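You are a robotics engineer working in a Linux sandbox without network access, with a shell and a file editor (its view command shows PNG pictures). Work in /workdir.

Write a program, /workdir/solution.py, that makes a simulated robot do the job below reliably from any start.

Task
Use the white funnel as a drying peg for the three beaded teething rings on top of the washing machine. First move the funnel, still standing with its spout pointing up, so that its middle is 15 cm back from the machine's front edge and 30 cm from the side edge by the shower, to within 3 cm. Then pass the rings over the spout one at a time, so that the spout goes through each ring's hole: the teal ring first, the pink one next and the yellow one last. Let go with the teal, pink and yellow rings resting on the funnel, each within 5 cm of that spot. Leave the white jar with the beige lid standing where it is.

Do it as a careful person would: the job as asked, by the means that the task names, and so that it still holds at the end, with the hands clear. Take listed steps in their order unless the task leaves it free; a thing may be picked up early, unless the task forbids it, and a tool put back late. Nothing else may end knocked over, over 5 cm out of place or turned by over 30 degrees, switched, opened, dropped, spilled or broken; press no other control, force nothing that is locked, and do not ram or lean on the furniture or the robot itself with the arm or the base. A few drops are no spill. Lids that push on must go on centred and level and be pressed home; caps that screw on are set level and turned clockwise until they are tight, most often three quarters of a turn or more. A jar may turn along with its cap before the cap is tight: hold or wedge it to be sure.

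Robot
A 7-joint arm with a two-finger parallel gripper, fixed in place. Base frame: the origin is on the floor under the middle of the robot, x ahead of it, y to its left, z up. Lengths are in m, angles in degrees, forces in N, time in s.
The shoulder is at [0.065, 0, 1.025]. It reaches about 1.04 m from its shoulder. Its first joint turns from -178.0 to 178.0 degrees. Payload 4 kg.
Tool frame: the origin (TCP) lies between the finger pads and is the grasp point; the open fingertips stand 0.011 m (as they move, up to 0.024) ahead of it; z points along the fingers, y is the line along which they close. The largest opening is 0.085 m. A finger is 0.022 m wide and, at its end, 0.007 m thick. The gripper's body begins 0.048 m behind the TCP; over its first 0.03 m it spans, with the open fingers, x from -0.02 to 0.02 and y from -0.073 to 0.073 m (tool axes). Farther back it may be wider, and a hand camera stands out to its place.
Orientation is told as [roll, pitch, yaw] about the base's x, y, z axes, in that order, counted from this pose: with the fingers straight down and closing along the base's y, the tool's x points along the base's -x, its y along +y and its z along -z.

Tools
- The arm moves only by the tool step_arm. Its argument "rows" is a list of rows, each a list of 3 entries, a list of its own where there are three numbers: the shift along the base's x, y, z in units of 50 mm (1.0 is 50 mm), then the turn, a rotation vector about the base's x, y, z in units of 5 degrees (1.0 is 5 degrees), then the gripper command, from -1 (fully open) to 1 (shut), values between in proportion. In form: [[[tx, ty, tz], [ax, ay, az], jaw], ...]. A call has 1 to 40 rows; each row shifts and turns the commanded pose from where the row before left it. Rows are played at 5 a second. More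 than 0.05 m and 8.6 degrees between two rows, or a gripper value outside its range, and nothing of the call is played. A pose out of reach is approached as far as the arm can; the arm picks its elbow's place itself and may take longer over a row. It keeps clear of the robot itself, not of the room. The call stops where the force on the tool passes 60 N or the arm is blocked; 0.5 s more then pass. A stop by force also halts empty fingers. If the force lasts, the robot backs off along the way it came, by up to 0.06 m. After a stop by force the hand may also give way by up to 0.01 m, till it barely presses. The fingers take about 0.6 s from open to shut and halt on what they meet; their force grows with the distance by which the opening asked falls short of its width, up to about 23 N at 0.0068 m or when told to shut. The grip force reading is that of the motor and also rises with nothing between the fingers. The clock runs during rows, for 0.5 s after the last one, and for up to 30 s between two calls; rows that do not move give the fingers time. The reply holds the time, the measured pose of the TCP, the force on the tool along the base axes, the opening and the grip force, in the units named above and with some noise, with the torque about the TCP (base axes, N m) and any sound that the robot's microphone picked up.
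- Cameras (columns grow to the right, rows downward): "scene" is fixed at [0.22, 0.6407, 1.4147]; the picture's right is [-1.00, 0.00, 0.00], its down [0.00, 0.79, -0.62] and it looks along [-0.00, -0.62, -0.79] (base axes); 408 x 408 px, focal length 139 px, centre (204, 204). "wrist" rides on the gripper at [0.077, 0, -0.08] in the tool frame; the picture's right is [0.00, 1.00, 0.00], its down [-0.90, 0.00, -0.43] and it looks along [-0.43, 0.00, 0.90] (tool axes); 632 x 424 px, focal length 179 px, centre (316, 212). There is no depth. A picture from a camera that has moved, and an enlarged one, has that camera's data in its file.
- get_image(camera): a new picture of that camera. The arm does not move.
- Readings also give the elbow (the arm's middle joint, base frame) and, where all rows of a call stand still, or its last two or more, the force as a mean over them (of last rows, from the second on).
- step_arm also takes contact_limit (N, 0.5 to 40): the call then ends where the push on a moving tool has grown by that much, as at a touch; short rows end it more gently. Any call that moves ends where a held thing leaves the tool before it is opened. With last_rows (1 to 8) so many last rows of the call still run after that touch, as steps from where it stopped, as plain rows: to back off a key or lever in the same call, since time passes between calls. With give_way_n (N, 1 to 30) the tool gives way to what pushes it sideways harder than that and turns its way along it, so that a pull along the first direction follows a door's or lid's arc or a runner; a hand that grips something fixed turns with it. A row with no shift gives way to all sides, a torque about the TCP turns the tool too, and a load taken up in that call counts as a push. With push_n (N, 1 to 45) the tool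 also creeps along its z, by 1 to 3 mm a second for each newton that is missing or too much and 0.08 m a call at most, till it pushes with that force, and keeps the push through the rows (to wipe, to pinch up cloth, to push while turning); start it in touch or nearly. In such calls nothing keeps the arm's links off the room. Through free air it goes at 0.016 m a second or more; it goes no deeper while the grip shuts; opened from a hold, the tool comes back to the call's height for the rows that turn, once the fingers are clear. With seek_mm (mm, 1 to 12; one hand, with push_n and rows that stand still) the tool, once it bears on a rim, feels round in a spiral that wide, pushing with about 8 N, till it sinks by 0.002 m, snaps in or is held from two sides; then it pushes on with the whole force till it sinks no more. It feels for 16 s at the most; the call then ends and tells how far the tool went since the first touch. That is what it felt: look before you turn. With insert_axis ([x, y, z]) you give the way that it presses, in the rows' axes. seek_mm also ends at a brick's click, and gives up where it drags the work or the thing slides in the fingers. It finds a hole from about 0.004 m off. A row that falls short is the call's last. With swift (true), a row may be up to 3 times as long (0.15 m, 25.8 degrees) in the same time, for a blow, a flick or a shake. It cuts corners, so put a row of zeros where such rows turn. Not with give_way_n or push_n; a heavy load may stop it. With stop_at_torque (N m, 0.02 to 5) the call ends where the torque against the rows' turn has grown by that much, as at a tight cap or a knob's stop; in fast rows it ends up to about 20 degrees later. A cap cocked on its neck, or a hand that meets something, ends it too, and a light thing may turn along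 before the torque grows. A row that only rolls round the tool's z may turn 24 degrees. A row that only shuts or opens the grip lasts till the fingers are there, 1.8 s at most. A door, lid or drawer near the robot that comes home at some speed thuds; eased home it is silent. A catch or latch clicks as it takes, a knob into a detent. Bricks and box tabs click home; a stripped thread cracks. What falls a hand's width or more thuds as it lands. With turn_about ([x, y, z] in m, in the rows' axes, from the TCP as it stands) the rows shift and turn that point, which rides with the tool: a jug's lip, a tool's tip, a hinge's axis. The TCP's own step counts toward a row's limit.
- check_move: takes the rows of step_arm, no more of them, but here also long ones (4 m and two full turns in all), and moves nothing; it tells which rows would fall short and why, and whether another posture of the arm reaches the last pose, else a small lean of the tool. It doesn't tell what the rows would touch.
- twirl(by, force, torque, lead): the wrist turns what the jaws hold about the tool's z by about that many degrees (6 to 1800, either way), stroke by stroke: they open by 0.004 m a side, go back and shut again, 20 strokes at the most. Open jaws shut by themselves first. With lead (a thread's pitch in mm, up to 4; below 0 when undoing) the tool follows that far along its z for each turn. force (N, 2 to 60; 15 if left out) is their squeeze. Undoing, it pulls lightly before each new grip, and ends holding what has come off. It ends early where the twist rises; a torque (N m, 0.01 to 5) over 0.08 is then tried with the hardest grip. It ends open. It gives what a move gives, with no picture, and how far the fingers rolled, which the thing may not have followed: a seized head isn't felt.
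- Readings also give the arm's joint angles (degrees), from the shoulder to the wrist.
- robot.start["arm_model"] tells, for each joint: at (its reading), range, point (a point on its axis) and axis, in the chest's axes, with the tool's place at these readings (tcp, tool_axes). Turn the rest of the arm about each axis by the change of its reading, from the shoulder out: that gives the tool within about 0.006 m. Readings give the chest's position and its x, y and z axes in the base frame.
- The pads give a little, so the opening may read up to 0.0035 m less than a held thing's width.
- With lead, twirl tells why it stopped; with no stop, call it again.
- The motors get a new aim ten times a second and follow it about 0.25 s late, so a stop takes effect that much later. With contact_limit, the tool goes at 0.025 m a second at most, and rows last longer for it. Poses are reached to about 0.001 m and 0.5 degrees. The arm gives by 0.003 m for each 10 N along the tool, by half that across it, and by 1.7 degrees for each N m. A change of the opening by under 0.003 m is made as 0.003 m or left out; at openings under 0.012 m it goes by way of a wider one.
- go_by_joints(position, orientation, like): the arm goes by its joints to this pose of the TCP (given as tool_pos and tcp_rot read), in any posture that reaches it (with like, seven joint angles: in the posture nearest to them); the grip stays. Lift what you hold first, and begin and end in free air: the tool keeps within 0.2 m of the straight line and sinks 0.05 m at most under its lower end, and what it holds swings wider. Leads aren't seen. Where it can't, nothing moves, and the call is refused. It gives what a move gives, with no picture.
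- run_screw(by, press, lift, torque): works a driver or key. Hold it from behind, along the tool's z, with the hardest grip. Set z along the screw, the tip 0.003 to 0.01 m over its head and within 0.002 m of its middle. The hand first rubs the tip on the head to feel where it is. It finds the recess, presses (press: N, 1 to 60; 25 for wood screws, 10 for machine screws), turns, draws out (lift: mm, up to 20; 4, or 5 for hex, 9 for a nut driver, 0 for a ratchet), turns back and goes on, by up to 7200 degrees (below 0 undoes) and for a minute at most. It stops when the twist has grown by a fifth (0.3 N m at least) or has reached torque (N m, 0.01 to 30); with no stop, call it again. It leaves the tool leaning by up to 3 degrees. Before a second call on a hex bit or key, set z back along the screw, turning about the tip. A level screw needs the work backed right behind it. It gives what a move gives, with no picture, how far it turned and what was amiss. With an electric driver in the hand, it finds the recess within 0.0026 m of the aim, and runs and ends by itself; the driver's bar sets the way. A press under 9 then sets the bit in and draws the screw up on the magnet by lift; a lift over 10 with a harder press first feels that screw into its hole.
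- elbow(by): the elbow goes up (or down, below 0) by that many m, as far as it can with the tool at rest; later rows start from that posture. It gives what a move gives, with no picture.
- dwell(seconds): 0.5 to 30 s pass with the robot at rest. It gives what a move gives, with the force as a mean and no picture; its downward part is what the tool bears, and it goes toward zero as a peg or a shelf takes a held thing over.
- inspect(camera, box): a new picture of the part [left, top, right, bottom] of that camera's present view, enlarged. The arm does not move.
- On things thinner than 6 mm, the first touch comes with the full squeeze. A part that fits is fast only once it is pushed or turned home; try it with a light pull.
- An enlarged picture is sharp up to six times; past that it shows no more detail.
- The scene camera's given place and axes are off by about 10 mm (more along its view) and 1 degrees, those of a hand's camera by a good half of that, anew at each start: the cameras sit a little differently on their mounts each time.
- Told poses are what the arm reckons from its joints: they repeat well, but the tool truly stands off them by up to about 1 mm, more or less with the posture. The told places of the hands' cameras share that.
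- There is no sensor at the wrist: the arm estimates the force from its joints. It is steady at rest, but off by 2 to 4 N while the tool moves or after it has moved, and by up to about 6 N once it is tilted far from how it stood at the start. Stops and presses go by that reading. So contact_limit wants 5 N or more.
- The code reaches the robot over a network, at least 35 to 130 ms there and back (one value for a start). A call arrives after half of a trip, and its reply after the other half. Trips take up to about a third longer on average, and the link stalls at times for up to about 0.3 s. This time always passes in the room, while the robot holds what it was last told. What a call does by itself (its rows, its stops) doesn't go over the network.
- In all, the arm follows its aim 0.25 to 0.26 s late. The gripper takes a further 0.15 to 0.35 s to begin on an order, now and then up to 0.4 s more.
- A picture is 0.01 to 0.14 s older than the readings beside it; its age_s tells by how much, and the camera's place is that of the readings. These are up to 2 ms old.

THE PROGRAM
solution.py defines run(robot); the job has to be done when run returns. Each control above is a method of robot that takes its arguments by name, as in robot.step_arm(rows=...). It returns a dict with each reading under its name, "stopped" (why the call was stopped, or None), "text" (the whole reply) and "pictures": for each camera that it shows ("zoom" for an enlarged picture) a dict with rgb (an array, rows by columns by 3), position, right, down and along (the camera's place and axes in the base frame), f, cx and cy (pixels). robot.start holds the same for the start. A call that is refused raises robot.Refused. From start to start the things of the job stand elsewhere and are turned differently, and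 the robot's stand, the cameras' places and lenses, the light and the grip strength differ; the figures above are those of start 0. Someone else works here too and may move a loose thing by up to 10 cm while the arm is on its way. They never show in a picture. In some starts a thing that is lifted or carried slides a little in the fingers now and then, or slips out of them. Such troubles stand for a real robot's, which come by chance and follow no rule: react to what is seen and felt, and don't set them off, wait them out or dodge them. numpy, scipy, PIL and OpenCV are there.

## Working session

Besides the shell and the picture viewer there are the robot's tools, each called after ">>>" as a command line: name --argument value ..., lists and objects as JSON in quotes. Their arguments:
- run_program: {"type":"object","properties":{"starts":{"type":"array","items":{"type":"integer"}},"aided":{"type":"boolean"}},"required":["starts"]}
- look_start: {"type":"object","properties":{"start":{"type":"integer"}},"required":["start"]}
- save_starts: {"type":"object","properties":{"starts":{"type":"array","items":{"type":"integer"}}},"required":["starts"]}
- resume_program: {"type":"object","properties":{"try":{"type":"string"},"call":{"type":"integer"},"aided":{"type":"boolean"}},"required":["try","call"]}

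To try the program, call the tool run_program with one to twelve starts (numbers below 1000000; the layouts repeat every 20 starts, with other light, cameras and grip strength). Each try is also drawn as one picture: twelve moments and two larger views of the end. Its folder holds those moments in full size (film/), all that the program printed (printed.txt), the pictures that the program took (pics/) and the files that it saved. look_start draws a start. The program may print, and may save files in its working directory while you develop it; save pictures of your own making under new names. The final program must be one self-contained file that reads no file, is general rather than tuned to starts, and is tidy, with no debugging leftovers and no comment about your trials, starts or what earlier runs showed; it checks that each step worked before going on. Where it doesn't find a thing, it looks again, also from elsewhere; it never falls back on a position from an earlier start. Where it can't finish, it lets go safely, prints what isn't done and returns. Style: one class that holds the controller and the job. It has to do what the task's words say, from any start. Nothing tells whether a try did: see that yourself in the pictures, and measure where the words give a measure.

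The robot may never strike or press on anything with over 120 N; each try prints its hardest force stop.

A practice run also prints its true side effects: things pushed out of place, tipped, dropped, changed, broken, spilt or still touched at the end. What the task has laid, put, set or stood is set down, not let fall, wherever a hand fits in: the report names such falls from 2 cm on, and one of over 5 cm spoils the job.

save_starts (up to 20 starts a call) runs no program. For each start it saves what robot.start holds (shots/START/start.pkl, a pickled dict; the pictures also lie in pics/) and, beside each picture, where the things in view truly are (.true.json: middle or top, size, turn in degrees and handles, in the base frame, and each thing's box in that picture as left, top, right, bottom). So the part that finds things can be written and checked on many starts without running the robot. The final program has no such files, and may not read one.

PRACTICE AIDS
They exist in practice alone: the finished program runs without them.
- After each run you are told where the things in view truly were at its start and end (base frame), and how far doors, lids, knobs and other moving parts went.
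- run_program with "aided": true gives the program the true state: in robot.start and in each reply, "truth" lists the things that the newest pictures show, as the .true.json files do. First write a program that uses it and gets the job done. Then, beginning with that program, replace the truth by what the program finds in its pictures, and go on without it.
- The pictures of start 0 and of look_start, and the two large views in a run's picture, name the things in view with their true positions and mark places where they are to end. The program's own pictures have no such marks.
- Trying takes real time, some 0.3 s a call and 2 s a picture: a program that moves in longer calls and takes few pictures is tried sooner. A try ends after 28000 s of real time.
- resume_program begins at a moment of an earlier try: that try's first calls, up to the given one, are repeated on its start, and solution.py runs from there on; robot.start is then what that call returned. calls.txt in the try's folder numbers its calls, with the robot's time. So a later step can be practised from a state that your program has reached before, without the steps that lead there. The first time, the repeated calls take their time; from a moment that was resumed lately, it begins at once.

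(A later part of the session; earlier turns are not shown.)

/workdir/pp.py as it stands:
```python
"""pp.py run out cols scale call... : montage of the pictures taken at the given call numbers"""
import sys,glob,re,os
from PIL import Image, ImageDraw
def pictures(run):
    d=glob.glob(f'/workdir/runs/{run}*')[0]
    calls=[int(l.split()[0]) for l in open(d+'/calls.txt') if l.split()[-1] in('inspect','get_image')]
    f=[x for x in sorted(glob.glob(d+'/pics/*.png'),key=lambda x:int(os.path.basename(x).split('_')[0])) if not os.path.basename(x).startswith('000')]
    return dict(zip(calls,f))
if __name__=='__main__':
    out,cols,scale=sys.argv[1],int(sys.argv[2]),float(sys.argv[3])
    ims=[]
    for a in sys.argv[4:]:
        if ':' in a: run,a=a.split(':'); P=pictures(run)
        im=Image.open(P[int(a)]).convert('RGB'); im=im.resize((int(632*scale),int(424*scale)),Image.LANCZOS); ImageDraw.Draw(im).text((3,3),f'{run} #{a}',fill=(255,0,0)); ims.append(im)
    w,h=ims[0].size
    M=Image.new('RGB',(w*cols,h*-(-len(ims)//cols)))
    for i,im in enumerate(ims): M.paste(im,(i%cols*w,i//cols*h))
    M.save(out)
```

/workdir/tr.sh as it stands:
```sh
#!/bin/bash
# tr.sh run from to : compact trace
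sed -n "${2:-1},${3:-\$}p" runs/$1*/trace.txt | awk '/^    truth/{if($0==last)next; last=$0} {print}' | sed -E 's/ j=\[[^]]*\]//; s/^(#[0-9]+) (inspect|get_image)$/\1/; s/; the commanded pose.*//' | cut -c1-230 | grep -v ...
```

>>> run_program --starts '[400,401,402,403,404,405,406,407,408,409,410,411]'

```text
start 400: the program ran to its end; ended at 194 s after 137 calls; force stops 0; side effects: none; picture: runs/040_start400/film.png
truly, at the start (base frame, m): funnel middle [0.614, 0.384, 0.912], turned -44.0 degrees; washer top top [0.5, 0.363, 0.85], turned -45.0 degrees; teething ring middle [0.317, 0.477, 0.858], turned 135.0 degrees; teething ring middle [0.416, 0.607, 0.858], turned -176.0 degrees; teething ring middle [0.382, 0.327, 0.858], turned -45.0 degrees; scent bead jar middle [0.69, 0.246, 0.917], turned -112.0 degrees; jar lid middle [0.69, 0.246, 0.991], turned -112.0 degrees; washer program dial middle [0.377, 0.24, 0.783], turned to 0.0 degrees (shut 0.0, open 310.0); washer temperature button middle [0.484, 0.156, 0.758], slid to -0.0 (shut 0.0, open 0.003); washer start button middle [0.564, 0.076, 0.758], slid to -0.0 (shut 0.0, open 0.003)
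truly, at the end (base frame, m): funnel middle [0.498, 0.359, 0.912], turned -45.0 degrees; teething ring middle [0.497, 0.36, 0.918], turned 2.0 degrees; teething ring middle [0.498, 0.359, 0.935], turned 24.0 degrees; teething ring middle [0.498, 0.36, 0.952], turned -148.0 degrees; scent bead jar middle [0.69, 0.246, 0.917], turned -112.0 degrees; jar lid middle [0.69, 0.246, 0.991], turned -112.0 degrees; washer program dial middle [0.377, 0.24, 0.783], turned to 0.0 degrees (shut 0.0, open 310.0); toilet roll middle [0.712, 0.542, 1.172], turned -25.0 degrees; toilet roll middle [0.609, 0.636, 1.172], turned -72.0 degrees
truly, parts that move: washer program dial turns from 0 (shut) to 310 (open) degrees: 0 at the start, 0 to 0 on the way, 0 at the end; washer temperature button slides from 0 (shut) to 3 (open) mm: -0 at the start, -0 to -0 on the way, -0 at the end; washer start button slides from 0 (shut) to 3 (open) mm: -0 at the start, -0 to -0 on the way, -0 at the end; detergent drawer slides from 0 (shut) to 170 (open) mm: 0 at the start, 0 to 0 on the way, 0 at the end; washer door turns from 0 (shut) to 125 (open) degrees: 0 at the start, 0 to 0 on the way, 0 at the end
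Done: the funnel is 0 mm from its spot and bears the rings in the order teal, pink, yellow.

start 401: the program ran to its end; ended at 185 s after 139 calls; force stops 0; side effects: none; picture: runs/040_start401/film.png
truly, at the start (base frame, m): funnel middle [0.559, 0.198, 0.912], turned 141.0 degrees; washer top top [0.535, 0.327, 0.85], turned -45.0 degrees; teething ring middle [0.309, 0.388, 0.858], turned -50.0 degrees; teething ring middle [0.406, 0.559, 0.858], turned -53.0 degrees; teething ring middle [0.434, 0.385, 0.858], turned 55.0 degrees; scent bead jar middle [0.669, 0.11, 0.917], turned -36.0 degrees; jar lid middle [0.669, 0.11, 0.991], turned -36.0 degrees; washer program dial middle [0.412, 0.205, 0.783], turned to 0.0 degrees (shut 0.0, open 310.0); washer temperature button middle [0.519, 0.12, 0.758], slid to -0.0 (shut 0.0, open 0.003); washer start button middle [0.599, 0.04, 0.758], slid to -0.0 (shut 0.0, open 0.003)
truly, at the end (base frame, m): funnel middle [0.531, 0.325, 0.912], turned 141.0 degrees; teething ring middle [0.531, 0.325, 0.918], turned -116.0 degrees; teething ring middle [0.531, 0.325, 0.935], turned -172.0 degrees; teething ring middle [0.53, 0.326, 0.952], turned 7.0 degrees; scent bead jar middle [0.669, 0.11, 0.917], turned -36.0 degrees; jar lid middle [0.669, 0.11, 0.991], turned -36.0 degrees; washer program dial middle [0.412, 0.205, 0.783], turned to 0.0 degrees (shut 0.0, open 310.0); toilet roll middle [0.748, 0.506, 1.172], turned -25.0 degrees; toilet roll middle [0.644, 0.6, 1.172], turned -72.0 degrees
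truly, parts that move: washer program dial turns from 0 (shut) to 310 (open) degrees: 0 at the start, 0 to 0 on the way, 0 at the end; washer temperature button slides from 0 (shut) to 3 (open) mm: -0 at the start, -0 to -0 on the way, -0 at the end; washer start button slides from 0 (shut) to 3 (open) mm: -0 at the start, -0 to -0 on the way, -0 at the end; detergent drawer slides from 0 (shut) to 170 (open) mm: 0 at the start, 0 to 0 on the way, 0 at the end; washer door turns from 0 (shut) to 125 (open) degrees: 0 at the start, 0 to 0 on the way, 0 at the end
Done: the funnel is 0 mm from its spot and bears the rings in the order teal, pink, yellow.

start 402: the program ran to its end; ended at 238 s after 161 calls; force stops 0; side effects: none; picture: runs/040_start402/film.png
truly, at the start (base frame, m): funnel middle [0.621, 0.137, 0.912], turned -142.0 degrees; washer top top [0.465, 0.327, 0.85], turned -45.0 degrees; teething ring middle [0.242, 0.423, 0.858], turned 59.0 degrees; teething ring middle [0.332, 0.543, 0.858], turned -113.0 degrees; teething ring middle [0.334, 0.371, 0.858], turned 70.0 degrees; scent bead jar middle [0.709, 0.229, 0.917], turned -50.0 degrees; washer temperature button middle [0.448, 0.12, 0.758], slid to -0.0 (shut 0.0, open 0.003); washer program dial middle [0.342, 0.205, 0.783], turned to 0.0 degrees (shut 0.0, open 310.0); washer start button middle [0.528, 0.04, 0.758], slid to -0.0 (shut 0.0, open 0.003); jar lid middle [0.709, 0.229, 0.991], turned -50.0 degrees
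truly, at the end (base frame, m): funnel middle [0.462, 0.326, 0.912], turned -140.0 degrees; washer top top [0.465, 0.327, 0.85], turned -45.0 degrees; teething ring middle [0.461, 0.328, 0.919], turned -115.0 degrees; teething ring middle [0.461, 0.326, 0.936], turned 85.0 degrees; teething ring middle [0.461, 0.326, 0.953], turned -46.0 degrees; scent bead jar middle [0.709, 0.229, 0.917], turned -50.0 degrees; washer program dial middle [0.342, 0.205, 0.783], turned to 0.0 degrees (shut 0.0, open 310.0); jar lid middle [0.709, 0.229, 0.991], turned -50.0 degrees; toilet roll middle [0.677, 0.506, 1.172], turned -25.0 degrees; toilet roll middle [0.573, 0.6, 1.172], turned -72.0 degrees
truly, parts that move: washer temperature button slides from 0 (shut) to 3 (open) mm: -0 at the start, -0 to -0 on the way, -0 at the end; washer program dial turns from 0 (shut) to 310 (open) degrees: 0 at the start, 0 to 0 on the way, 0 at the end; washer start button slides from 0 (shut) to 3 (open) mm: -0 at the start, -0 to -0 on the way, -0 at the end; detergent drawer slides from 0 (shut) to 170 (open) mm: 0 at the start, 0 to 0 on the way, 0 at the end; washer door turns from 0 (shut) to 125 (open) degrees: 0 at the start, 0 to 0 on the way, 0 at the end
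Done: the funnel is 2 mm from its spot and bears the rings in the order teal, pink, yellow.

start 403: the program ran to its end; ended at 183 s after 128 calls; force stops 0; side effects: none; picture: runs/040_start403/film.png
truly, at the start (base frame, m): funnel middle [0.508, 0.291, 0.912], turned -126.0 degrees; washer top top [0.5, 0.363, 0.85], turned -45.0 degrees; teething ring middle [0.292, 0.496, 0.858], turned -176.0 degrees; teething ring middle [0.472, 0.559, 0.858], turned -29.0 degrees; teething ring middle [0.39, 0.433, 0.858], turned -25.0 degrees; scent bead jar middle [0.684, 0.325, 0.917], turned 9.0 degrees; washer program dial middle [0.377, 0.24, 0.783], turned to 0.0 degrees (shut 0.0, open 310.0)
truly, at the end (base frame, m): funnel middle [0.498, 0.359, 0.912], turned -126.0 degrees; washer top top [0.5, 0.363, 0.85], turned -45.0 degrees; teething ring middle [0.497, 0.36, 0.918], turned 67.0 degrees; teething ring middle [0.498, 0.359, 0.935], turned -176.0 degrees; teething ring middle [0.497, 0.361, 0.952], turned -116.0 degrees; scent bead jar middle [0.684, 0.325, 0.917], turned 9.0 degrees; jar lid middle [0.684, 0.325, 0.991], turned 9.0 degrees; washer program dial middle [0.377, 0.24, 0.783], turned to 0.0 degrees (shut 0.0, open 310.0); toilet roll middle [0.712, 0.542, 1.172], turned -25.0 degrees; toilet roll middle [0.609, 0.636, 1.172], turned -72.0 degrees
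truly, parts that move: washer program dial turns from 0 (shut) to 310 (open) degrees: 0 at the start, 0 to 0 on the way, 0 at the end; detergent drawer slides from 0 (shut) to 170 (open) mm: 0 at the start, 0 to 0 on the way, 0 at the end; washer door turns from 0 (shut) to 125 (open) degrees: 0 at the start, 0 to 0 on the way, 0 at the end
Done: the funnel is 1 mm from its spot and bears the rings in the order teal, pink, yellow.

start 404: the program ran to its end; ended at 207 s after 148 calls; force stops 0; side effects: none; picture: runs/040_start404/film.png
truly, at the start (base frame, m): funnel middle [0.424, 0.246, 0.912], turned 140.0 degrees; washer top top [0.429, 0.363, 0.85], turned -45.0 degrees; teething ring middle [0.236, 0.532, 0.858], turned 35.0 degrees; teething ring middle [0.426, 0.56, 0.858], turned -95.0 degrees; teething ring middle [0.304, 0.389, 0.858], turned -135.0 degrees; scent bead jar middle [0.616, 0.318, 0.917], turned -12.0 degrees; jar lid middle [0.616, 0.318, 0.991], turned -12.0 degrees; washer program dial middle [0.306, 0.24, 0.783], turned to 0.0 degrees (shut 0.0, open 310.0); toilet roll middle [0.709, 0.466, 1.027], turned 147.0 degrees; toilet roll middle [0.642, 0.542, 1.172], turned -25.0 degrees; toilet roll middle [0.631, 0.552, 1.027], turned 53.0 degrees; toilet roll middle [0.708, 0.467, 0.929], turned 100.0 degrees; toilet roll middle [0.626, 0.55, 0.929], turned 6.0 degrees; toilet roll middle [0.793, 0.383, 1.027], turned -119.0 degrees; toilet roll middle [0.544, 0.629, 1.027], turned -41.0 degrees; toilet roll middle [0.538, 0.636, 1.172], turned -72.0 degrees
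truly, at the end (base frame, m): funnel middle [0.425, 0.36, 0.912], turned 141.0 degrees; teething ring middle [0.424, 0.361, 0.919], turned -99.0 degrees; teething ring middle [0.425, 0.359, 0.936], turned 123.0 degrees; teething ring middle [0.425, 0.361, 0.953], turned 127.0 degrees; scent bead jar middle [0.616, 0.318, 0.917], turned -12.0 degrees; jar lid middle [0.616, 0.318, 0.991], turned -12.0 degrees; washer program dial middle [0.306, 0.24, 0.783], turned to 0.0 degrees (shut 0.0, open 310.0); toilet roll middle [0.642, 0.542, 1.172], turned -25.0 degrees; toilet roll middle [0.538, 0.636, 1.172], turned -72.0 degrees
truly, parts that move: washer program dial turns from 0 (shut) to 310 (open) degrees: 0 at the start, 0 to 0 on the way, 0 at the end; detergent drawer slides from 0 (shut) to 170 (open) mm: 0 at the start, 0 to 0 on the way, 0 at the end; washer door turns from 0 (shut) to 125 (open) degrees: 0 at the start, 0 to 0 on the way, 0 at the end
Done: the funnel is 1 mm from its spot and bears the rings in the order teal, pink, yellow.

start 405: the program ran to its end; ended at 177 s after 129 calls; force stops 0; side effects: none; picture: runs/040_start405/film.png
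truly, at the start (base frame, m): funnel middle [0.577, 0.129, 0.912], turned 139.0 degrees; washer top top [0.465, 0.327, 0.85], turned -45.0 degrees; teething ring middle [0.228, 0.459, 0.858], turned -63.0 degrees; teething ring middle [0.315, 0.528, 0.858], turned 29.0 degrees; teething ring middle [0.296, 0.356, 0.858], turned 177.0 degrees; scent bead jar middle [0.631, 0.289, 0.917], turned 37.0 degrees; jar lid middle [0.631, 0.289, 0.991], turned 37.0 degrees; washer program dial middle [0.342, 0.205, 0.783], turned to 0.0 degrees (shut 0.0, open 310.0)
truly, at the end (base frame, m): funnel middle [0.465, 0.325, 0.912], turned 139.0 degrees; washer top top [0.465, 0.327, 0.85], turned -45.0 degrees; teething ring middle [0.465, 0.326, 0.918], turned -177.0 degrees; teething ring middle [0.466, 0.325, 0.935], turned -96.0 degrees; teething ring middle [0.465, 0.325, 0.952], turned 63.0 degrees; scent bead jar middle [0.631, 0.289, 0.917], turned 37.0 degrees; jar lid middle [0.631, 0.289, 0.991], turned 37.0 degrees; washer program dial middle [0.342, 0.205, 0.783], turned to 0.0 degrees (shut 0.0, open 310.0); toilet roll middle [0.677, 0.506, 1.172], turned -25.0 degrees; toilet roll middle [0.573, 0.6, 1.172], turned -72.0 degrees
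truly, parts that move: washer program dial turns from 0 (shut) to 310 (open) degrees: 0 at the start, 0 to 0 on the way, 0 at the end; washer door turns from 0 (shut) to 125 (open) degrees: 0 at the start, 0 to 0 on the way, 0 at the end
Done: the funnel is 2 mm from its spot and bears the rings in the order teal, pink, yellow.

start 406: the program ran to its end; ended at 186 s after 128 calls; force stops 0; side effects: none; picture: runs/040_start406/film.png
truly, at the start (base frame, m): funnel middle [0.416, 0.179, 0.912], turned 141.0 degrees; washer top top [0.394, 0.327, 0.85], turned -45.0 degrees; teething ring middle [0.206, 0.467, 0.858], turned -47.0 degrees; teething ring middle [0.35, 0.559, 0.858], turned -2.0 degrees; teething ring middle [0.264, 0.372, 0.858], turned -93.0 degrees; scent bead jar middle [0.6, 0.264, 0.917], turned 102.0 degrees; jar lid middle [0.6, 0.264, 0.991], turned 102.0 degrees
truly, at the end (base frame, m): funnel middle [0.394, 0.325, 0.912], turned 141.0 degrees; teething ring middle [0.394, 0.326, 0.918], turned -174.0 degrees; teething ring middle [0.395, 0.325, 0.935], turned -174.0 degrees; teething ring middle [0.394, 0.326, 0.952], turned 135.0 degrees; scent bead jar middle [0.6, 0.264, 0.917], turned 102.0 degrees; jar lid middle [0.6, 0.264, 0.991], turned 102.0 degrees; washer program dial middle [0.271, 0.205, 0.783], turned to 0.0 degrees (shut 0.0, open 310.0); toilet roll middle [0.606, 0.506, 1.172], turned -25.0 degrees; toilet roll middle [0.503, 0.6, 1.172], turned -72.0 degrees
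truly, parts that move: washer program dial turns from 0 (shut) to 310 (open) degrees: 0 at the start, 0 to 0 on the way, 0 at the end
Done: the funnel is 1 mm from its spot and bears the rings in the order teal, pink, yellow.

start 407: the program ran to its end; ended at 189 s after 141 calls; force stops 0; side effects: none; picture: runs/040_start407/film.png
truly, at the start (base frame, m): funnel middle [0.651, 0.183, 0.912], turned -141.0 degrees; washer top top [0.5, 0.363, 0.85], turned -45.0 degrees; teething ring middle [0.271, 0.493, 0.858], turned 129.0 degrees; teething ring middle [0.406, 0.498, 0.858], turned -78.0 degrees; teething ring middle [0.338, 0.373, 0.858], turned 157.0 degrees; scent bead jar middle [0.714, 0.324, 0.917], turned -38.0 degrees; washer program dial middle [0.377, 0.24, 0.783], turned to 0.0 degrees (shut 0.0, open 310.0)
truly, at the end (base frame, m): funnel middle [0.496, 0.359, 0.912], turned -140.0 degrees; washer top top [0.5, 0.363, 0.85], turned -45.0 degrees; teething ring middle [0.496, 0.361, 0.918], turned 0.0 degrees; teething ring middle [0.496, 0.359, 0.936], turned -117.0 degrees; teething ring middle [0.496, 0.36, 0.953], turned 64.0 degrees; scent bead jar middle [0.714, 0.324, 0.917], turned -38.0 degrees; jar lid middle [0.714, 0.324, 0.991], turned -38.0 degrees; washer program dial middle [0.377, 0.24, 0.783], turned to 0.0 degrees (shut 0.0, open 310.0); toilet roll middle [0.712, 0.542, 1.172], turned -25.0 degrees; toilet roll middle [0.609, 0.636, 1.172], turned -72.0 degrees
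truly, parts that move: washer program dial turns from 0 (shut) to 310 (open) degrees: 0 at the start, 0 to 0 on the way, 0 at the end; detergent drawer slides from 0 (shut) to 170 (open) mm: 0 at the start, 0 to 0 on the way, 0 at the end; washer door turns from 0 (shut) to 125 (open) degrees: 0 at the start, 0 to 0 on the way, 0 at the end
Done: the funnel is 2 mm from its spot and bears the rings in the order teal, pink, yellow.

start 408: the program ran to its end; ended at 193 s after 137 calls; force stops 0; side effects: none; picture: runs/040_start408/film.png
truly, at the start (base frame, m): funnel middle [0.571, 0.143, 0.912], turned -132.0 degrees; washer top top [0.465, 0.327, 0.85], turned -45.0 degrees; teething ring middle [0.279, 0.422, 0.858], turned -40.0 degrees; teething ring middle [0.331, 0.556, 0.858], turned 9.0 degrees; teething ring middle [0.339, 0.354, 0.858], turned -135.0 degrees; scent bead jar middle [0.641, 0.301, 0.917], turned 175.0 degrees; washer program dial middle [0.342, 0.205, 0.783], turned to 0.0 degrees (shut 0.0, open 310.0); jar lid middle [0.641, 0.301, 0.991], turned 175.0 degrees
truly, at the end (base frame, m): funnel middle [0.461, 0.324, 0.912], turned -132.0 degrees; teething ring middle [0.46, 0.325, 0.919], turned 170.0 degrees; teething ring middle [0.46, 0.324, 0.936], turned -116.0 degrees; teething ring middle [0.46, 0.324, 0.953], turned -175.0 degrees; scent bead jar middle [0.641, 0.301, 0.917], turned 175.0 degrees; jar lid middle [0.641, 0.301, 0.991], turned 175.0 degrees; washer program dial middle [0.342, 0.205, 0.783], turned to 0.0 degrees (shut 0.0, open 310.0); toilet roll middle [0.677, 0.506, 1.172], turned -25.0 degrees; toilet roll middle [0.573, 0.6, 1.172], turned -72.0 degrees
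truly, parts that move: washer program dial turns from 0 (shut) to 310 (open) degrees: 0 at the start, 0 to 0 on the way, 0 at the end; detergent drawer slides from 0 (shut) to 170 (open) mm: 0 at the start, 0 to 0 on the way, 0 at the end; washer door turns from 0 (shut) to 125 (open) degrees: 0 at the start, 0 to 0 on the way, 0 at the end
Done: the funnel is 1 mm from its spot and bears the rings in the order teal, pink, yellow.

start 409: the program ran to its end; ended at 173 s after 129 calls; force stops 0; side effects: none; picture: runs/040_start409/film.png
truly, at the start (base frame, m): funnel middle [0.489, 0.183, 0.912], turned 138.0 degrees; washer top top [0.429, 0.292, 0.85], turned -45.0 degrees; teething ring middle [0.246, 0.438, 0.858], turned -156.0 degrees; teething ring middle [0.391, 0.476, 0.858], turned -9.0 degrees; teething ring middle [0.345, 0.383, 0.858], turned 131.0 degrees; scent bead jar middle [0.629, 0.132, 0.917], turned 138.0 degrees; jar lid middle [0.629, 0.132, 0.991], turned 138.0 degrees; toilet roll middle [0.642, 0.471, 1.172], turned -25.0 degrees; toilet roll middle [0.631, 0.482, 1.027], turned 53.0 degrees; washer program dial middle [0.306, 0.169, 0.783], turned to 0.0 degrees (shut 0.0, open 310.0); toilet roll middle [0.538, 0.565, 1.172], turned -72.0 degrees; toilet roll middle [0.709, 0.395, 1.027], turned 147.0 degrees; toilet roll middle [0.544, 0.559, 1.027], turned -41.0 degrees; toilet roll middle [0.626, 0.479, 0.929], turned 6.0 degrees; toilet roll middle [0.708, 0.397, 0.929], turned 100.0 degrees; toilet roll middle [0.548, 0.565, 0.929], turned -88.0 degrees
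truly, at the end (base frame, m): funnel middle [0.427, 0.287, 0.912], turned 138.0 degrees; washer top top [0.429, 0.292, 0.85], turned -45.0 degrees; teething ring middle [0.427, 0.288, 0.918], turned 64.0 degrees; teething ring middle [0.427, 0.287, 0.935], turned -155.0 degrees; teething ring middle [0.427, 0.288, 0.952], turned 65.0 degrees; scent bead jar middle [0.629, 0.132, 0.917], turned 138.0 degrees; jar lid middle [0.629, 0.132, 0.991], turned 138.0 degrees; washer program dial middle [0.306, 0.169, 0.783], turned to 0.0 degrees (shut 0.0, open 310.0); toilet roll middle [0.642, 0.471, 1.172], turned -25.0 degrees; toilet roll middle [0.538, 0.565, 1.172], turned -72.0 degrees
truly, parts that move: washer program dial turns from 0 (shut) to 310 (open) degrees: 0 at the start, 0 to 0 on the way, 0 at the end
Done: the funnel is 2 mm from its spot and bears the rings in the order teal, pink, yellow.

start 410: the program ran to its end; ended at 178 s after 129 calls; force stops 0; side effects: none; picture: runs/040_start410/film.png
truly, at the start (base frame, m): funnel middle [0.619, 0.221, 0.912], turned 103.0 degrees; washer top top [0.5, 0.363, 0.85], turned -45.0 degrees; teething ring middle [0.259, 0.494, 0.858], turned 39.0 degrees; teething ring middle [0.353, 0.555, 0.858], turned -5.0 degrees; teething ring middle [0.382, 0.433, 0.858], turned -124.0 degrees; scent bead jar middle [0.696, 0.347, 0.917], turned 47.0 degrees; detergent drawer middle [0.302, 0.464, 0.764], slid to 0.0 (shut 0.0, open 0.17); washer program dial middle [0.377, 0.24, 0.783], turned to 0.0 degrees (shut 0.0, open 310.0)
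truly, at the end (base frame, m): funnel middle [0.499, 0.361, 0.912], turned 104.0 degrees; teething ring middle [0.498, 0.361, 0.918], turned -87.0 degrees; teething ring middle [0.498, 0.361, 0.935], turned -117.0 degrees; teething ring middle [0.499, 0.361, 0.952], turned 123.0 degrees; scent bead jar middle [0.696, 0.347, 0.917], turned 47.0 degrees; jar lid middle [0.696, 0.347, 0.991], turned 47.0 degrees; washer program dial middle [0.377, 0.24, 0.783], turned to 0.0 degrees (shut 0.0, open 310.0)
truly, parts that move: detergent drawer slides from 0 (shut) to 170 (open) mm: 0 at the start, 0 to 0 on the way, 0 at the end; washer program dial turns from 0 (shut) to 310 (open) degrees: 0 at the start, 0 to 0 on the way, 0 at the end
Done: the funnel is 1 mm from its spot and bears the rings in the order teal, pink, yellow.

start 411: the program ran to its end; ended at 217 s after 164 calls; force stops 0; side effects: teether tipped; picture: runs/040_start411/film.png
truly, at the start (base frame, m): funnel middle [0.438, 0.262, 0.912], turned -42.0 degrees; washer top top [0.465, 0.327, 0.85], turned -45.0 degrees; teething ring middle [0.266, 0.484, 0.858], turned 89.0 degrees; teething ring middle [0.363, 0.562, 0.858], turned 31.0 degrees; teething ring middle [0.345, 0.39, 0.858], turned 29.0 degrees; scent bead jar middle [0.56, 0.134, 0.917], turned -63.0 degrees; jar lid middle [0.56, 0.134, 0.991], turned -63.0 degrees; washer program dial middle [0.342, 0.205, 0.783], turned to 0.0 degrees (shut 0.0, open 310.0)
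truly, at the end (base frame, m): funnel middle [0.455, 0.32, 0.912], turned -51.0 degrees; teething ring middle [0.457, 0.319, 0.918], turned -35.0 degrees; teething ring middle [0.453, 0.329, 0.936], turned -102.0 degrees; teething ring middle [0.455, 0.321, 0.953], turned -118.0 degrees; scent bead jar middle [0.56, 0.134, 0.917], turned -63.0 degrees; jar lid middle [0.56, 0.134, 0.991], turned -63.0 degrees; washer program dial middle [0.342, 0.205, 0.783], turned to 0.0 degrees (shut 0.0, open 310.0); toilet roll middle [0.677, 0.506, 1.172], turned -25.0 degrees; toilet roll middle [0.573, 0.6, 1.172], turned -72.0 degrees
truly, parts that move: washer program dial turns from 0 (shut) to 310 (open) degrees: 0 at the start, 0 to 0 on the way, 0 at the end; detergent drawer slides from 0 (shut) to 170 (open) mm: 0 at the start, 0 to 0 on the way, 0 at the end; washer door turns from 0 (shut) to 125 (open) degrees: 0 at the start, 0 to 0 on the way, 0 at the end
Done: the funnel is 8 mm from its spot and bears the rings in the order teal, pink, yellow.
```

```bash
cd /workdir && cat > sum.sh <<'E'
#!/bin/bash
for r in runs/$1_*; do echo "${r#runs/}: $(grep -E '^(pick_ring|thread_ring|ring_is_seated|lay_ring_down|move_funnel)' $r/trace.txt | sed -E 's/pick_ring/P/; s/thread_ring\(\)/T/; s/ring_is_seated/S/; s/move_funnel\(\)/F/; s/ -> True//; s/ -> None//; s/ -> False/!/; s/\((.)[a-z]*\)/\1/' | tr '\n' ' ') | $(grep -E 'stopped|out of reach' $r/trace.txt | sed -E 's/^(#[0-9]+) t=[0-9.]+ n=[0-9c]+ \[[^,]*,[^,]*, ([^]]*)\].* w=([0-9.]+).* j=\[[^]]*\] /\1 z\2 w\3 /; s/stopped in row [0-9]+: //; s/the held thing left the tool.*/left/' | cut -c1-70 | tr '\n' ';')"; done
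E
chmod +x sum.sh; ./sum.sh 040
```

```text
040_start400: F F Pt T St Pp T Sp Py T Sy  | #48 z0.8713 w0.0613 left;
040_start401: F Pt! Pt T St Pp T Sp Py T Sy  | 
040_start402: F Pt T St Pp T! Sp! Pp T Sp Py T Sy  | #26 z0.9648 w0.0168 the force on the tool changed by as much as was as;#27 z0.9647 w0.0168 the force on the tool changed by as much as was as;#58 z0.9408 w0.0632 the force on the tool changed by as much as was as;#83 z0.9052 w0.0291 left;
040_start403: F Pt T St Pp T Sp Py T Sy  | 
040_start404: F F Pt T St Pp T Sp Py T Sy  | #22 z0.9677 w0.0169 the force on the tool changed by as much as was as;#23 z0.9676 w0.0169 the force on the tool changed by as much as was as;
040_start405: F Pt T St Pp T Sp Py T Sy  | 
040_start406: F Pt T St Pp T Sp Py T Sy  | 
040_start407: F Pt T St Pp! Pp T Sp Py T Sy  | 
040_start408: F Pt T St Pp T Sp Py! Py T Sy  | #114 z0.8715 w0.0636 left;
040_start409: F Pt T St Pp T Sp Py T Sy  | 
040_start410: F Pt T St Pp T Sp Py T Sy  | 
040_start411: F Pt T St Pp T Sp Py T Sy! Py T Sy  | #139 z0.8712 w0.0631 left;
```

```bash
cd /workdir && n=$(grep -n 'pick_ring(yellow) -> True' runs/040_start411/trace.txt | head -1 | cut -d: -f1); ./tr.sh 040_start411 $((n-12)) $((n+80)) | grep -vE '^(note_|best_h|carry)' | cut -c1-175
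```

```text
#100 t=134.4 n=2 [0.3439, 0.3889, 1.0363] [0.1, 20.1, -125.9] F[0.3, 0.3, 0.6] w=0.0853 g=0.0  
#101 t=136.5 n=8 [0.3429, 0.3876, 0.9014] [0.1, 20.1, -125.9] F[-0.4, -1.0, 1.0] w=0.0853 g=0.0  
fit_ring(yellow, [0.3452, 0.3905, 0.8585]) -> {centre=[0.3449, 0.3906, 0.8595] normal=[-0.0088, -0.0096, 0.9999]}
#103 t=137.9 n=3 [0.3434, 0.3884, 0.8898] [0.0, 20.2, -125.4] F[0.6, 0.1, -0.9] w=0.0853 g=0.0  
#104 t=139.4 n=4c [0.343, 0.3881, 0.8707] [0.0, 19.7, -125.4] F[-0.1, -0.1, 0.0] w=0.0853 g=0.0  
#105 t=141.8 n=3 [0.3431, 0.388, 0.8727] [0.0, 20.0, -125.4] F[-0.1, -0.7, 3.8] w=0.062 g=6.1  
#106 t=142.7 n=2 [0.3429, 0.3879, 0.8738] [-0.1, 19.7, -125.9] F[0.2, -0.9, -0.4] w=0.0547 g=19.9  
#107 t=143.9 n=3 [0.3433, 0.3885, 0.8743] [-0.2, 19.8, -125.9] F[0.7, -0.3, 2.8] w=0.0528 g=18.6  
#108 t=145.0 n=3 [0.3433, 0.3886, 0.8742] [-0.2, 19.8, -125.9] F[0.3, -0.6, 3.1] w=0.0528 g=18.5  
#109 t=146.6 n=5 [0.3428, 0.3881, 0.9057] [-0.1, 19.8, -125.9] F[0.4, 0.6, -1.1] w=0.0528 g=18.2  
pick_ring(yellow) -> True
fit_ring(yellow, [0.3446, 0.3905, 0.893], [0.8104, -0.5859, -0.0016], 0.8) -> {centre=[0.3458, 0.3918, 0.892] normal=[-0.0099, 0.002, 0.9999]}
#111 t=151.9 n=23 [0.3944, 0.4151, 0.9052] [0.0, 20.2, 127.3] F[0.9, -0.7, 0.7] w=0.0528 g=18.1  
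#112 t=153.5 n=5 [0.3946, 0.4148, 1.0161] [0.0, 20.1, 127.3] F[0.5, -0.5, 0.5] w=0.0528 g=18.8  
#113 t=154.9 n=4 [0.4296, 0.3673, 1.0159] [0.2, 19.8, 127.0] F[0.4, -0.4, 0.2] w=0.0528 g=18.8  
spot_spout([0.4633, 0.3235, 0.975], 0.012) -> [0.4624, 0.3229, 0.975]
spot_ring(pink) -> ([0.4654, 0.3219, 0.935], 0.8452)
see_top_ring() -> True
fit_ring(yellow, [0.4314, 0.3649, 1.0032], [-0.7993, -0.6009, 0.0033], 0.8) -> {centre=[0.4323, 0.3633, 1.0026] normal=[-0.0121, 0.0154, 0.9998]}
#117 t=156.8 n=5 [0.4598, 0.3265, 1.0159] [-0.4, 20.1, 126.8] F[0.3, -0.5, 0.8] w=0.0528 g=18.1  
fit_ring(yellow, [0.4616, 0.3241, 1.0032], [-0.7993, -0.6009, -0.0066], 0.8) -> {centre=[0.4626, 0.3225, 1.0028] normal=[-0.0181, 0.0331, 0.9993]}
#119 t=159.5 n=7c [0.4593, 0.3273, 0.9758] [0.2, 20.2, 127.0] F[0.6, -1.0, 0.9] w=0.0528 g=18.2  
fit_ring(yellow, [0.4611, 0.3249, 0.9631], [-0.7994, -0.6008, 0.0033], 0.8) -> {centre=[0.4621, 0.3233, 0.9629] normal=[-0.0217, 0.0487, 0.9986]}
#121 t=160.7 n=2c [0.4601, 0.327, 0.9727] [0.3, 19.7, 127.0] F[0.0, -0.7, 0.7] w=0.0528 g=18.7  
thread_ring() -> True
#122 t=161.8 n=3 [0.4601, 0.3269, 0.9728] [0.3, 19.7, 127.0] F[0.1, -0.7, 0.8] w=0.0528 g=18.3  
#123 t=163.4 n=3 [0.4601, 0.3269, 0.9727] [0.3, 19.7, 127.0] F[0.5, -0.2, 1.4] w=0.0848 g=0.1  
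#124 t=164.6 n=3 [0.4601, 0.3269, 0.9728] [0.3, 19.7, 127.0] F[0.5, -0.2, 1.4] w=0.0848 g=0.0  
#125 t=165.9 n=4 [0.4603, 0.3263, 1.0364] [-0.3, 19.6, 126.9] F[0.9, -0.8, 0.7] w=0.0848 g=0.1  
#126 t=167.1 n=3 [0.4345, 0.3593, 1.0476] [0.2, 20.3, 126.9] F[1.2, -1.2, 0.9] w=0.0848 g=0.0  
spot_spout([0.4624, 0.3229, 0.975], 0.04) -> [0.4555, 0.3205, 0.975]
fit_ring(yellow, [0.4555, 0.3205, 0.952]) -> None
ring_is_seated(yellow) -> False
#128 t=172.0 n=21 [0.3563, 0.2172, 1.1797] [0.1, 19.7, -134.8] F[0.8, -0.4, -0.4] w=0.0848 g=0.1  
spot_funnel() -> ([0.4548, 0.3206, 0.975], 0.6169)
survey({'yellow', 'funnel'}) -> None
#130 t=176.4 n=0 [0.5376, 0.2484, 1.0571] [0.2, 19.8, 149.8] F[0.5, -0.3, 1.0] w=0.0848 g=0.1  
#131 t=177.4 n=2 [0.537, 0.2479, 1.0366] [-0.3, 20.5, 149.7] F[1.1, -0.9, 1.0] w=0.0848 g=0.1  
tip_over({view}, yellow) -> False
fit_ring(yellow, [0.5548, 0.2383, 0.8585]) -> {centre=[0.5557, 0.2379, 0.8611] normal=[-0.0121, -0.006, 0.9999]}
#134 t=178.6 n=2 [0.5536, 0.2391, 1.0367] [0.2, 19.8, 150.3] F[0.2, 0.3, 0.1] w=0.0848 g=0.0  
#135 t=180.8 n=8 [0.5526, 0.2398, 0.9016] [-0.1, 19.9, 150.1] F[1.4, -0.3, 0.7] w=0.0848 g=0.0  
fit_ring(yellow, [0.5557, 0.2379, 0.8585]) -> {centre=[0.5555, 0.2382, 0.8602] normal=[-0.0129, 0.0005, 0.9999]}
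#137 t=182.1 n=3 [0.5532, 0.2401, 0.8892] [-0.1, 19.9, 150.1] F[1.2, 0.7, 1.3] w=0.0848 g=0.0  
#138 t=183.6 n=4c [0.5532, 0.2395, 0.8711] [-0.2, 19.9, 150.1] F[1.0, -0.7, 1.5] w=0.0848 g=0.0  
#139 t=185.9 n=3 [0.5532, 0.2392, 0.8712] [0.2, 20.2, 150.3] F[1.0, -1.3, 1.8] w=0.0631 g=1.0 stopped in row 3: the held thing left the tool
#140 t=186.9 n=2 [0.553, 0.24, 0.8753] [0.1, 19.9, 150.3] F[0.9, -0.2, 0.9] w=0.0517 g=18.2  
#141 t=188.0 n=3 [0.5529, 0.2399, 0.8751] [0.1, 19.9, 150.3] F[0.8, 0.4, 1.0] w=0.0484 g=18.3  
#142 t=189.2 n=3 [0.5529, 0.2399, 0.8751] [0.1, 19.9, 150.3] F[0.8, 0.2, 1.2] w=0.0484 g=18.1  
#143 t=190.8 n=5 [0.5531, 0.2402, 0.9069] [0.1, 19.9, 150.3] F[0.9, 0.3, -0.3] w=0.0484 g=18.2  
pick_ring(yellow) -> True
fit_ring(yellow, [0.5557, 0.2387, 0.8942], [-0.496, -0.8683, 0.0016], 0.7333) -> {centre=[0.5569, 0.2376, 0.8933] normal=[-0.0962, -0.1001, 0.9903]}
#145 t=193.1 n=7 [0.5533, 0.2397, 1.0111] [-0.1, 20.2, 149.8] F[0.3, 0.1, -0.3] w=0.0484 g=18.0  
#146 t=196.2 n=13 [0.3912, 0.4164, 1.0123] [0.0, 19.8, 123.4] F[1.7, -1.2, 0.6] w=0.0484 g=18.7  
#147 t=197.2 n=2 [0.3912, 0.4163, 1.0155] [-0.2, 20.3, 123.4] F[1.6, -0.5, -0.2] w=0.0484 g=18.1  
#148 t=198.6 n=4 [0.4247, 0.3662, 1.0164] [0.0, 19.9, 123.5] F[0.7, 0.1, 1.0] w=0.0484 g=18.3  
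spot_spout([0.4548, 0.3206, 0.975], 0.012) -> [0.4551, 0.3206, 0.975]
spot_ring(pink) -> ([0.4551, 0.3266, 0.935], 0.7406)
see_top_ring() -> True
fit_ring(yellow, [0.4264, 0.3637, 1.0037], [-0.8339, -0.5519, 0.0], 0.7333) -> {centre=[0.427, 0.3616, 1.0037] normal=[-0.138, -0.0465, 0.9893]}
#152 t=200.5 n=5 [0.4525, 0.3252, 1.016] [0.0, 20.0, 123.5] F[-0.2, 0.2, 0.6] w=0.0484 g=18.6  
fit_ring(yellow, [0.4542, 0.3227, 1.0033], [-0.8339, -0.5519, 0.0], 0.7333) -> {centre=[0.4548, 0.3206, 1.0029] normal=[-0.1394, -0.0564, 0.9886]}
#154 t=203.2 n=7c [0.4531, 0.3253, 0.9757] [0.0, 20.0, 123.5] F[1.1, -0.7, 1.1] w=0.048 g=17.8  
fit_ring(yellow, [0.4548, 0.3228, 0.963], [-0.8339, -0.5519, 0.0], 0.7273) -> {centre=[0.4554, 0.3209, 0.9634] normal=[-0.1425, -0.0283, 0.9894]}
#156 t=205.0 n=2c [0.4521, 0.3247, 0.972] [0.0, 19.9, 123.5] F[0.5, 0.4, 0.9] w=0.0472 g=20.5  
thread_ring() -> True
```

```bash
cd /workdir && export OMP_NUM_THREADS=1 OPENBLAS_NUM_THREADS=1; python3 pp.py v/a.png 2 1 040_start411:118 040_start411:120 040_start411:127 040_start411:129
```

```text
(no output)
```

View /workdir/v/a.png

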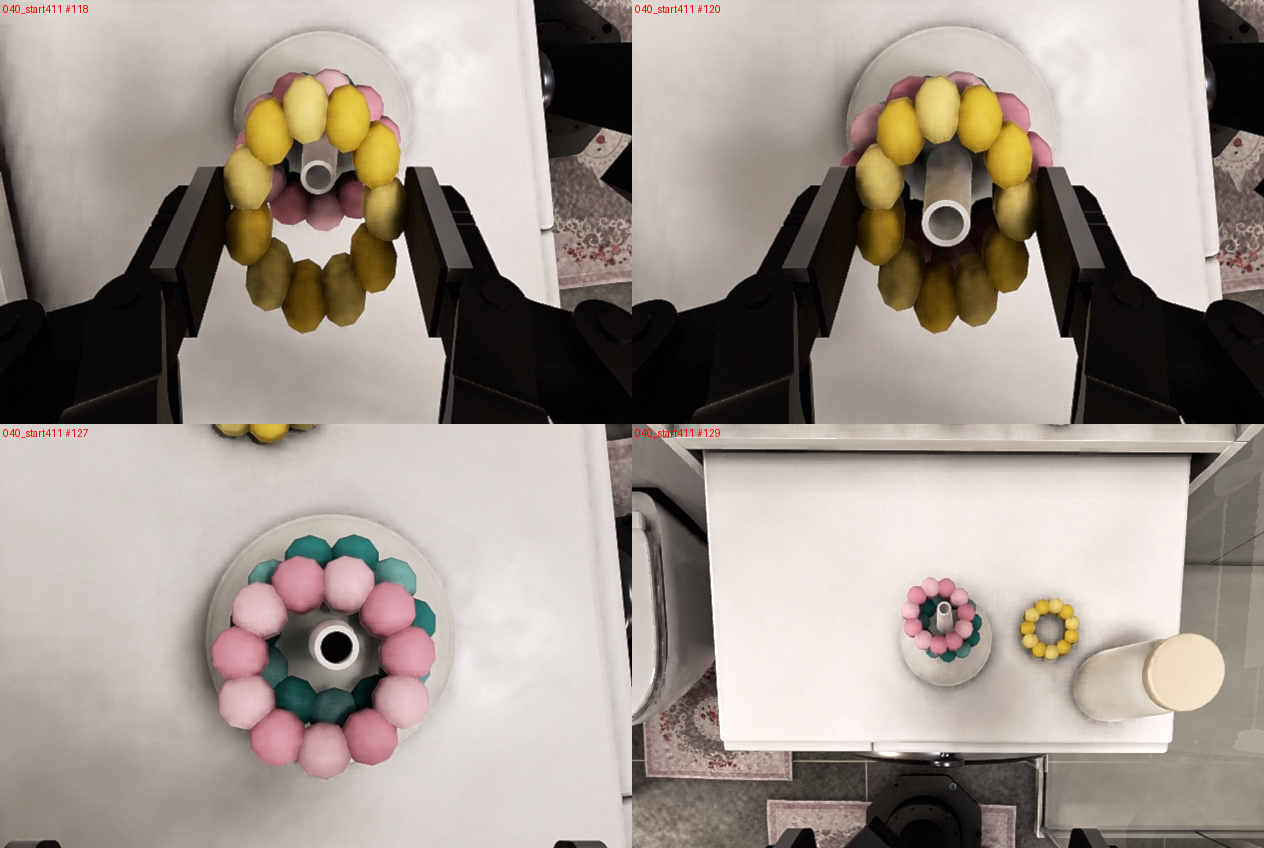

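```bash
cd /workdir && for r in 010 011 012 013 014; do ./sum.sh $r | cut -c1-260; done; for r in 010_start2 011_start14 012_start52 013_start52 014_start6; do echo $r $(grep -E '^RING_OPENING' runs/$r/solution.py) $(grep -c 'self.opening = 0.0' runs/$r/solution.py); done; diff <(sed -n '/def pick_ring/,/def carry_ring/p' runs/013_start52/solution.py) <(sed -n '/def pick_ring/,/def carry_ring/p' runs/014_start6/solution.py)
```

```text
010_start0: F Pt T St Pp T Sp Py T Sy  | 
010_start1: F F Pt T St Pp T Sp Py T Sy  | #47 z0.8736 w0.0511 left;#77 z0.8713 w0.0659 left;#106 z0.8731 w0.058 left;#107 z0.8737 w0.0576 left;
010_start2: F Pt! Pt T St Pp T Sp Py T Sy  | #138 z1.039 w0.0848  ['out of reach, approached as far as the arm can:;
010_start4: F Pt T St Pp T Sp Py T Sy  | #92 z0.872 w0.0575 left;#112 z1.0401 w0.0849  ['out of reach, approached as far as the arm can;
010_start6: F Pt T! lay_ring_down() St! Pt T St Pp T Sp Py T Sy  | #40 z0.8721 w0.0588 left;#41 z0.8716 w0.0609 left;#42 z0.8707 w0.0655 left;#165 z1.0507 w0.0853  ['out of reach, approached as far as the arm can;
010_start7: F Pt T St Pp T Sp Py T Sy  | 
011_start11: F Pt T St Pp T Sp Py T Sy  | 
011_start14: F F Pt T St Pp T Sp Py T Sy  | 
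011_start16: F Pt T St Pp T Sp Py T Sy  | 
011_start25: F Pt T St Pp T Sp Py T Sy  | 
011_start29: F Pt T St Pp T Sp Py T Sy  | 
011_start30: F F Pt T St Pp T! lay_ring_down() Pp T Sp Py T Sy  | 
011_start32: F Pt T St Pp T Sp Py T Sy  | 
011_start33: F Pt T! St! Pt T St Pp T Sp Py T Sy  | #39 z0.897 w0.0564 left;
011_start35: F F Pt T St Pp T Sp Py T Sy  | #80 z1.0175 w0.0572 left;
011_start37: F Pt T St Pp T Sp Py T Sy  | 
011_start38: F Pt T St Pp T Sp Py T Sy  | #1 z1.1427 w0.0852  ["out of reach, approached as far as the arm can: ;#22 z0.9682 w0.0168 the force on the tool changed by as much as was as;
011_start8: F Pt T St Pp! Pp T Sp Py T Sy  | 
012_start40: F Pt T! St! Pt T St F F F F F F F F F F F F F F F F F F F F F  | #36 z0.8735 w0.0508 left;#71 z0.8869 w0.0668 left;
012_start41: F Pt T! St!  | 
012_start43: F Pt T! St! Pt lay_ring_down()  | #74 z1.0373 w0.0564 left;
012_start46: F Pt T! St! Pt lay_ring_down() F Pt T! St! Pt T St Pp T! Sp!  | #69 z1.0373 w0.0564 left;#115 z0.8969 w0.0576 left;
012_start52: F Pt T! St!  | 
012_start55: F Pt T! St! Pt T St Pp T! Sp! Pp T Sp Py T! Sy! Py T Sy  | 
013_start40: F Pt T! St! F Pt T St Pp T! Sp! Pp T Sp Py T! Sy! Py T Sy  | #36 z0.8723 w0.0568 left;#85 z0.8721 w0.0588 left;
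013_start41: F Pt T! St! Pt T St Pp T! Sp! Pp T Sp Py T! Sy!  | 
013_start43: F Pt! Pt T! St! Pt! Pt lay_ring_down() F Pt T St Pp T! Sp! Pp T Sp Py T! Sy!  | #77 z0.9228 w0.0553 left;#164 z0.8705 w0.066 left;
013_start46: F Pt T! St! Pt lay_ring_down() F Pt T! St! Pt T St Pp T! Sp! Pp T! Sp! Pp T Sp Py T! Sy! Py! Py T Sy  | #72 z0.8926 w0.0584 the force on the tool changed by as much as was as;#113 z0.9012 w0.0564 left;#168 z0.8997 w0.0572 left;#169 z0.8997 w0.0556
013_start52: F Pt T! St! Pt T St Pp T! Sp! Pp T Sp Py T! Sy! Py lay_ring_down() F Py T Sy  | 
013_start55: F Pt T! St! Pt! Pt lay_ring_down() Pt lay_ring_down() Pt lay_ring_down() Pt lay_ring_down() Pt lay_ring_down() Pt! Pt! Pt! Pt lay_ring_down() Pt lay_ring_down() Pt! Pt! Pt lay_ring_down() Pt! Pt lay_ring_down() Pt lay_ring_down() Pt lay_ring_down(
014_start33: F Pt T St Pp T Sp Py T Sy  | 
014_start35: F Pt T! lay_ring_down() Pt T St Pp T Sp Py T Sy  | #40 z0.9068 w0.0436 the arm was blocked (arm near the robot's body); t;
014_start43: F Pt T St Pp T Sp Py T Sy  | #98 z0.8713 w0.0609 left;
014_start46: F Pt T St Pp T Sp Py T Sy  | 
014_start6: F Pt! Pt T St Pp T Sp Py T Sy  | 
014_start66: F Pt T St Pp T Sp Py T Sy  | 
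010_start2 RING_OPENING = 0.056 0
011_start14 RING_OPENING = 0.056 0
012_start52 RING_OPENING = 0.056 0
013_start52 RING_OPENING = 0.056 0
014_start6 RING_OPENING = 0.056 2
22,23c22,27
<         if self.set_opening(RING_OPENING, calm_readings=2) and self.holding():
<             self.move(grip + (RING_HEIGHT + 0.014) * UP, heading, speed=0.05)
---
>         self.opening = 0.06
>         self.play([(np.zeros(3), np.zeros(3))] * 3)
>         self.opening = 0.0
>         self.move(grip + 0.004 * UP, heading)
>         if self.set_opening(0.0) and self.holding():
>             self.move(grip + (RING_HEIGHT + 0.018) * UP, heading, speed=0.05)
```

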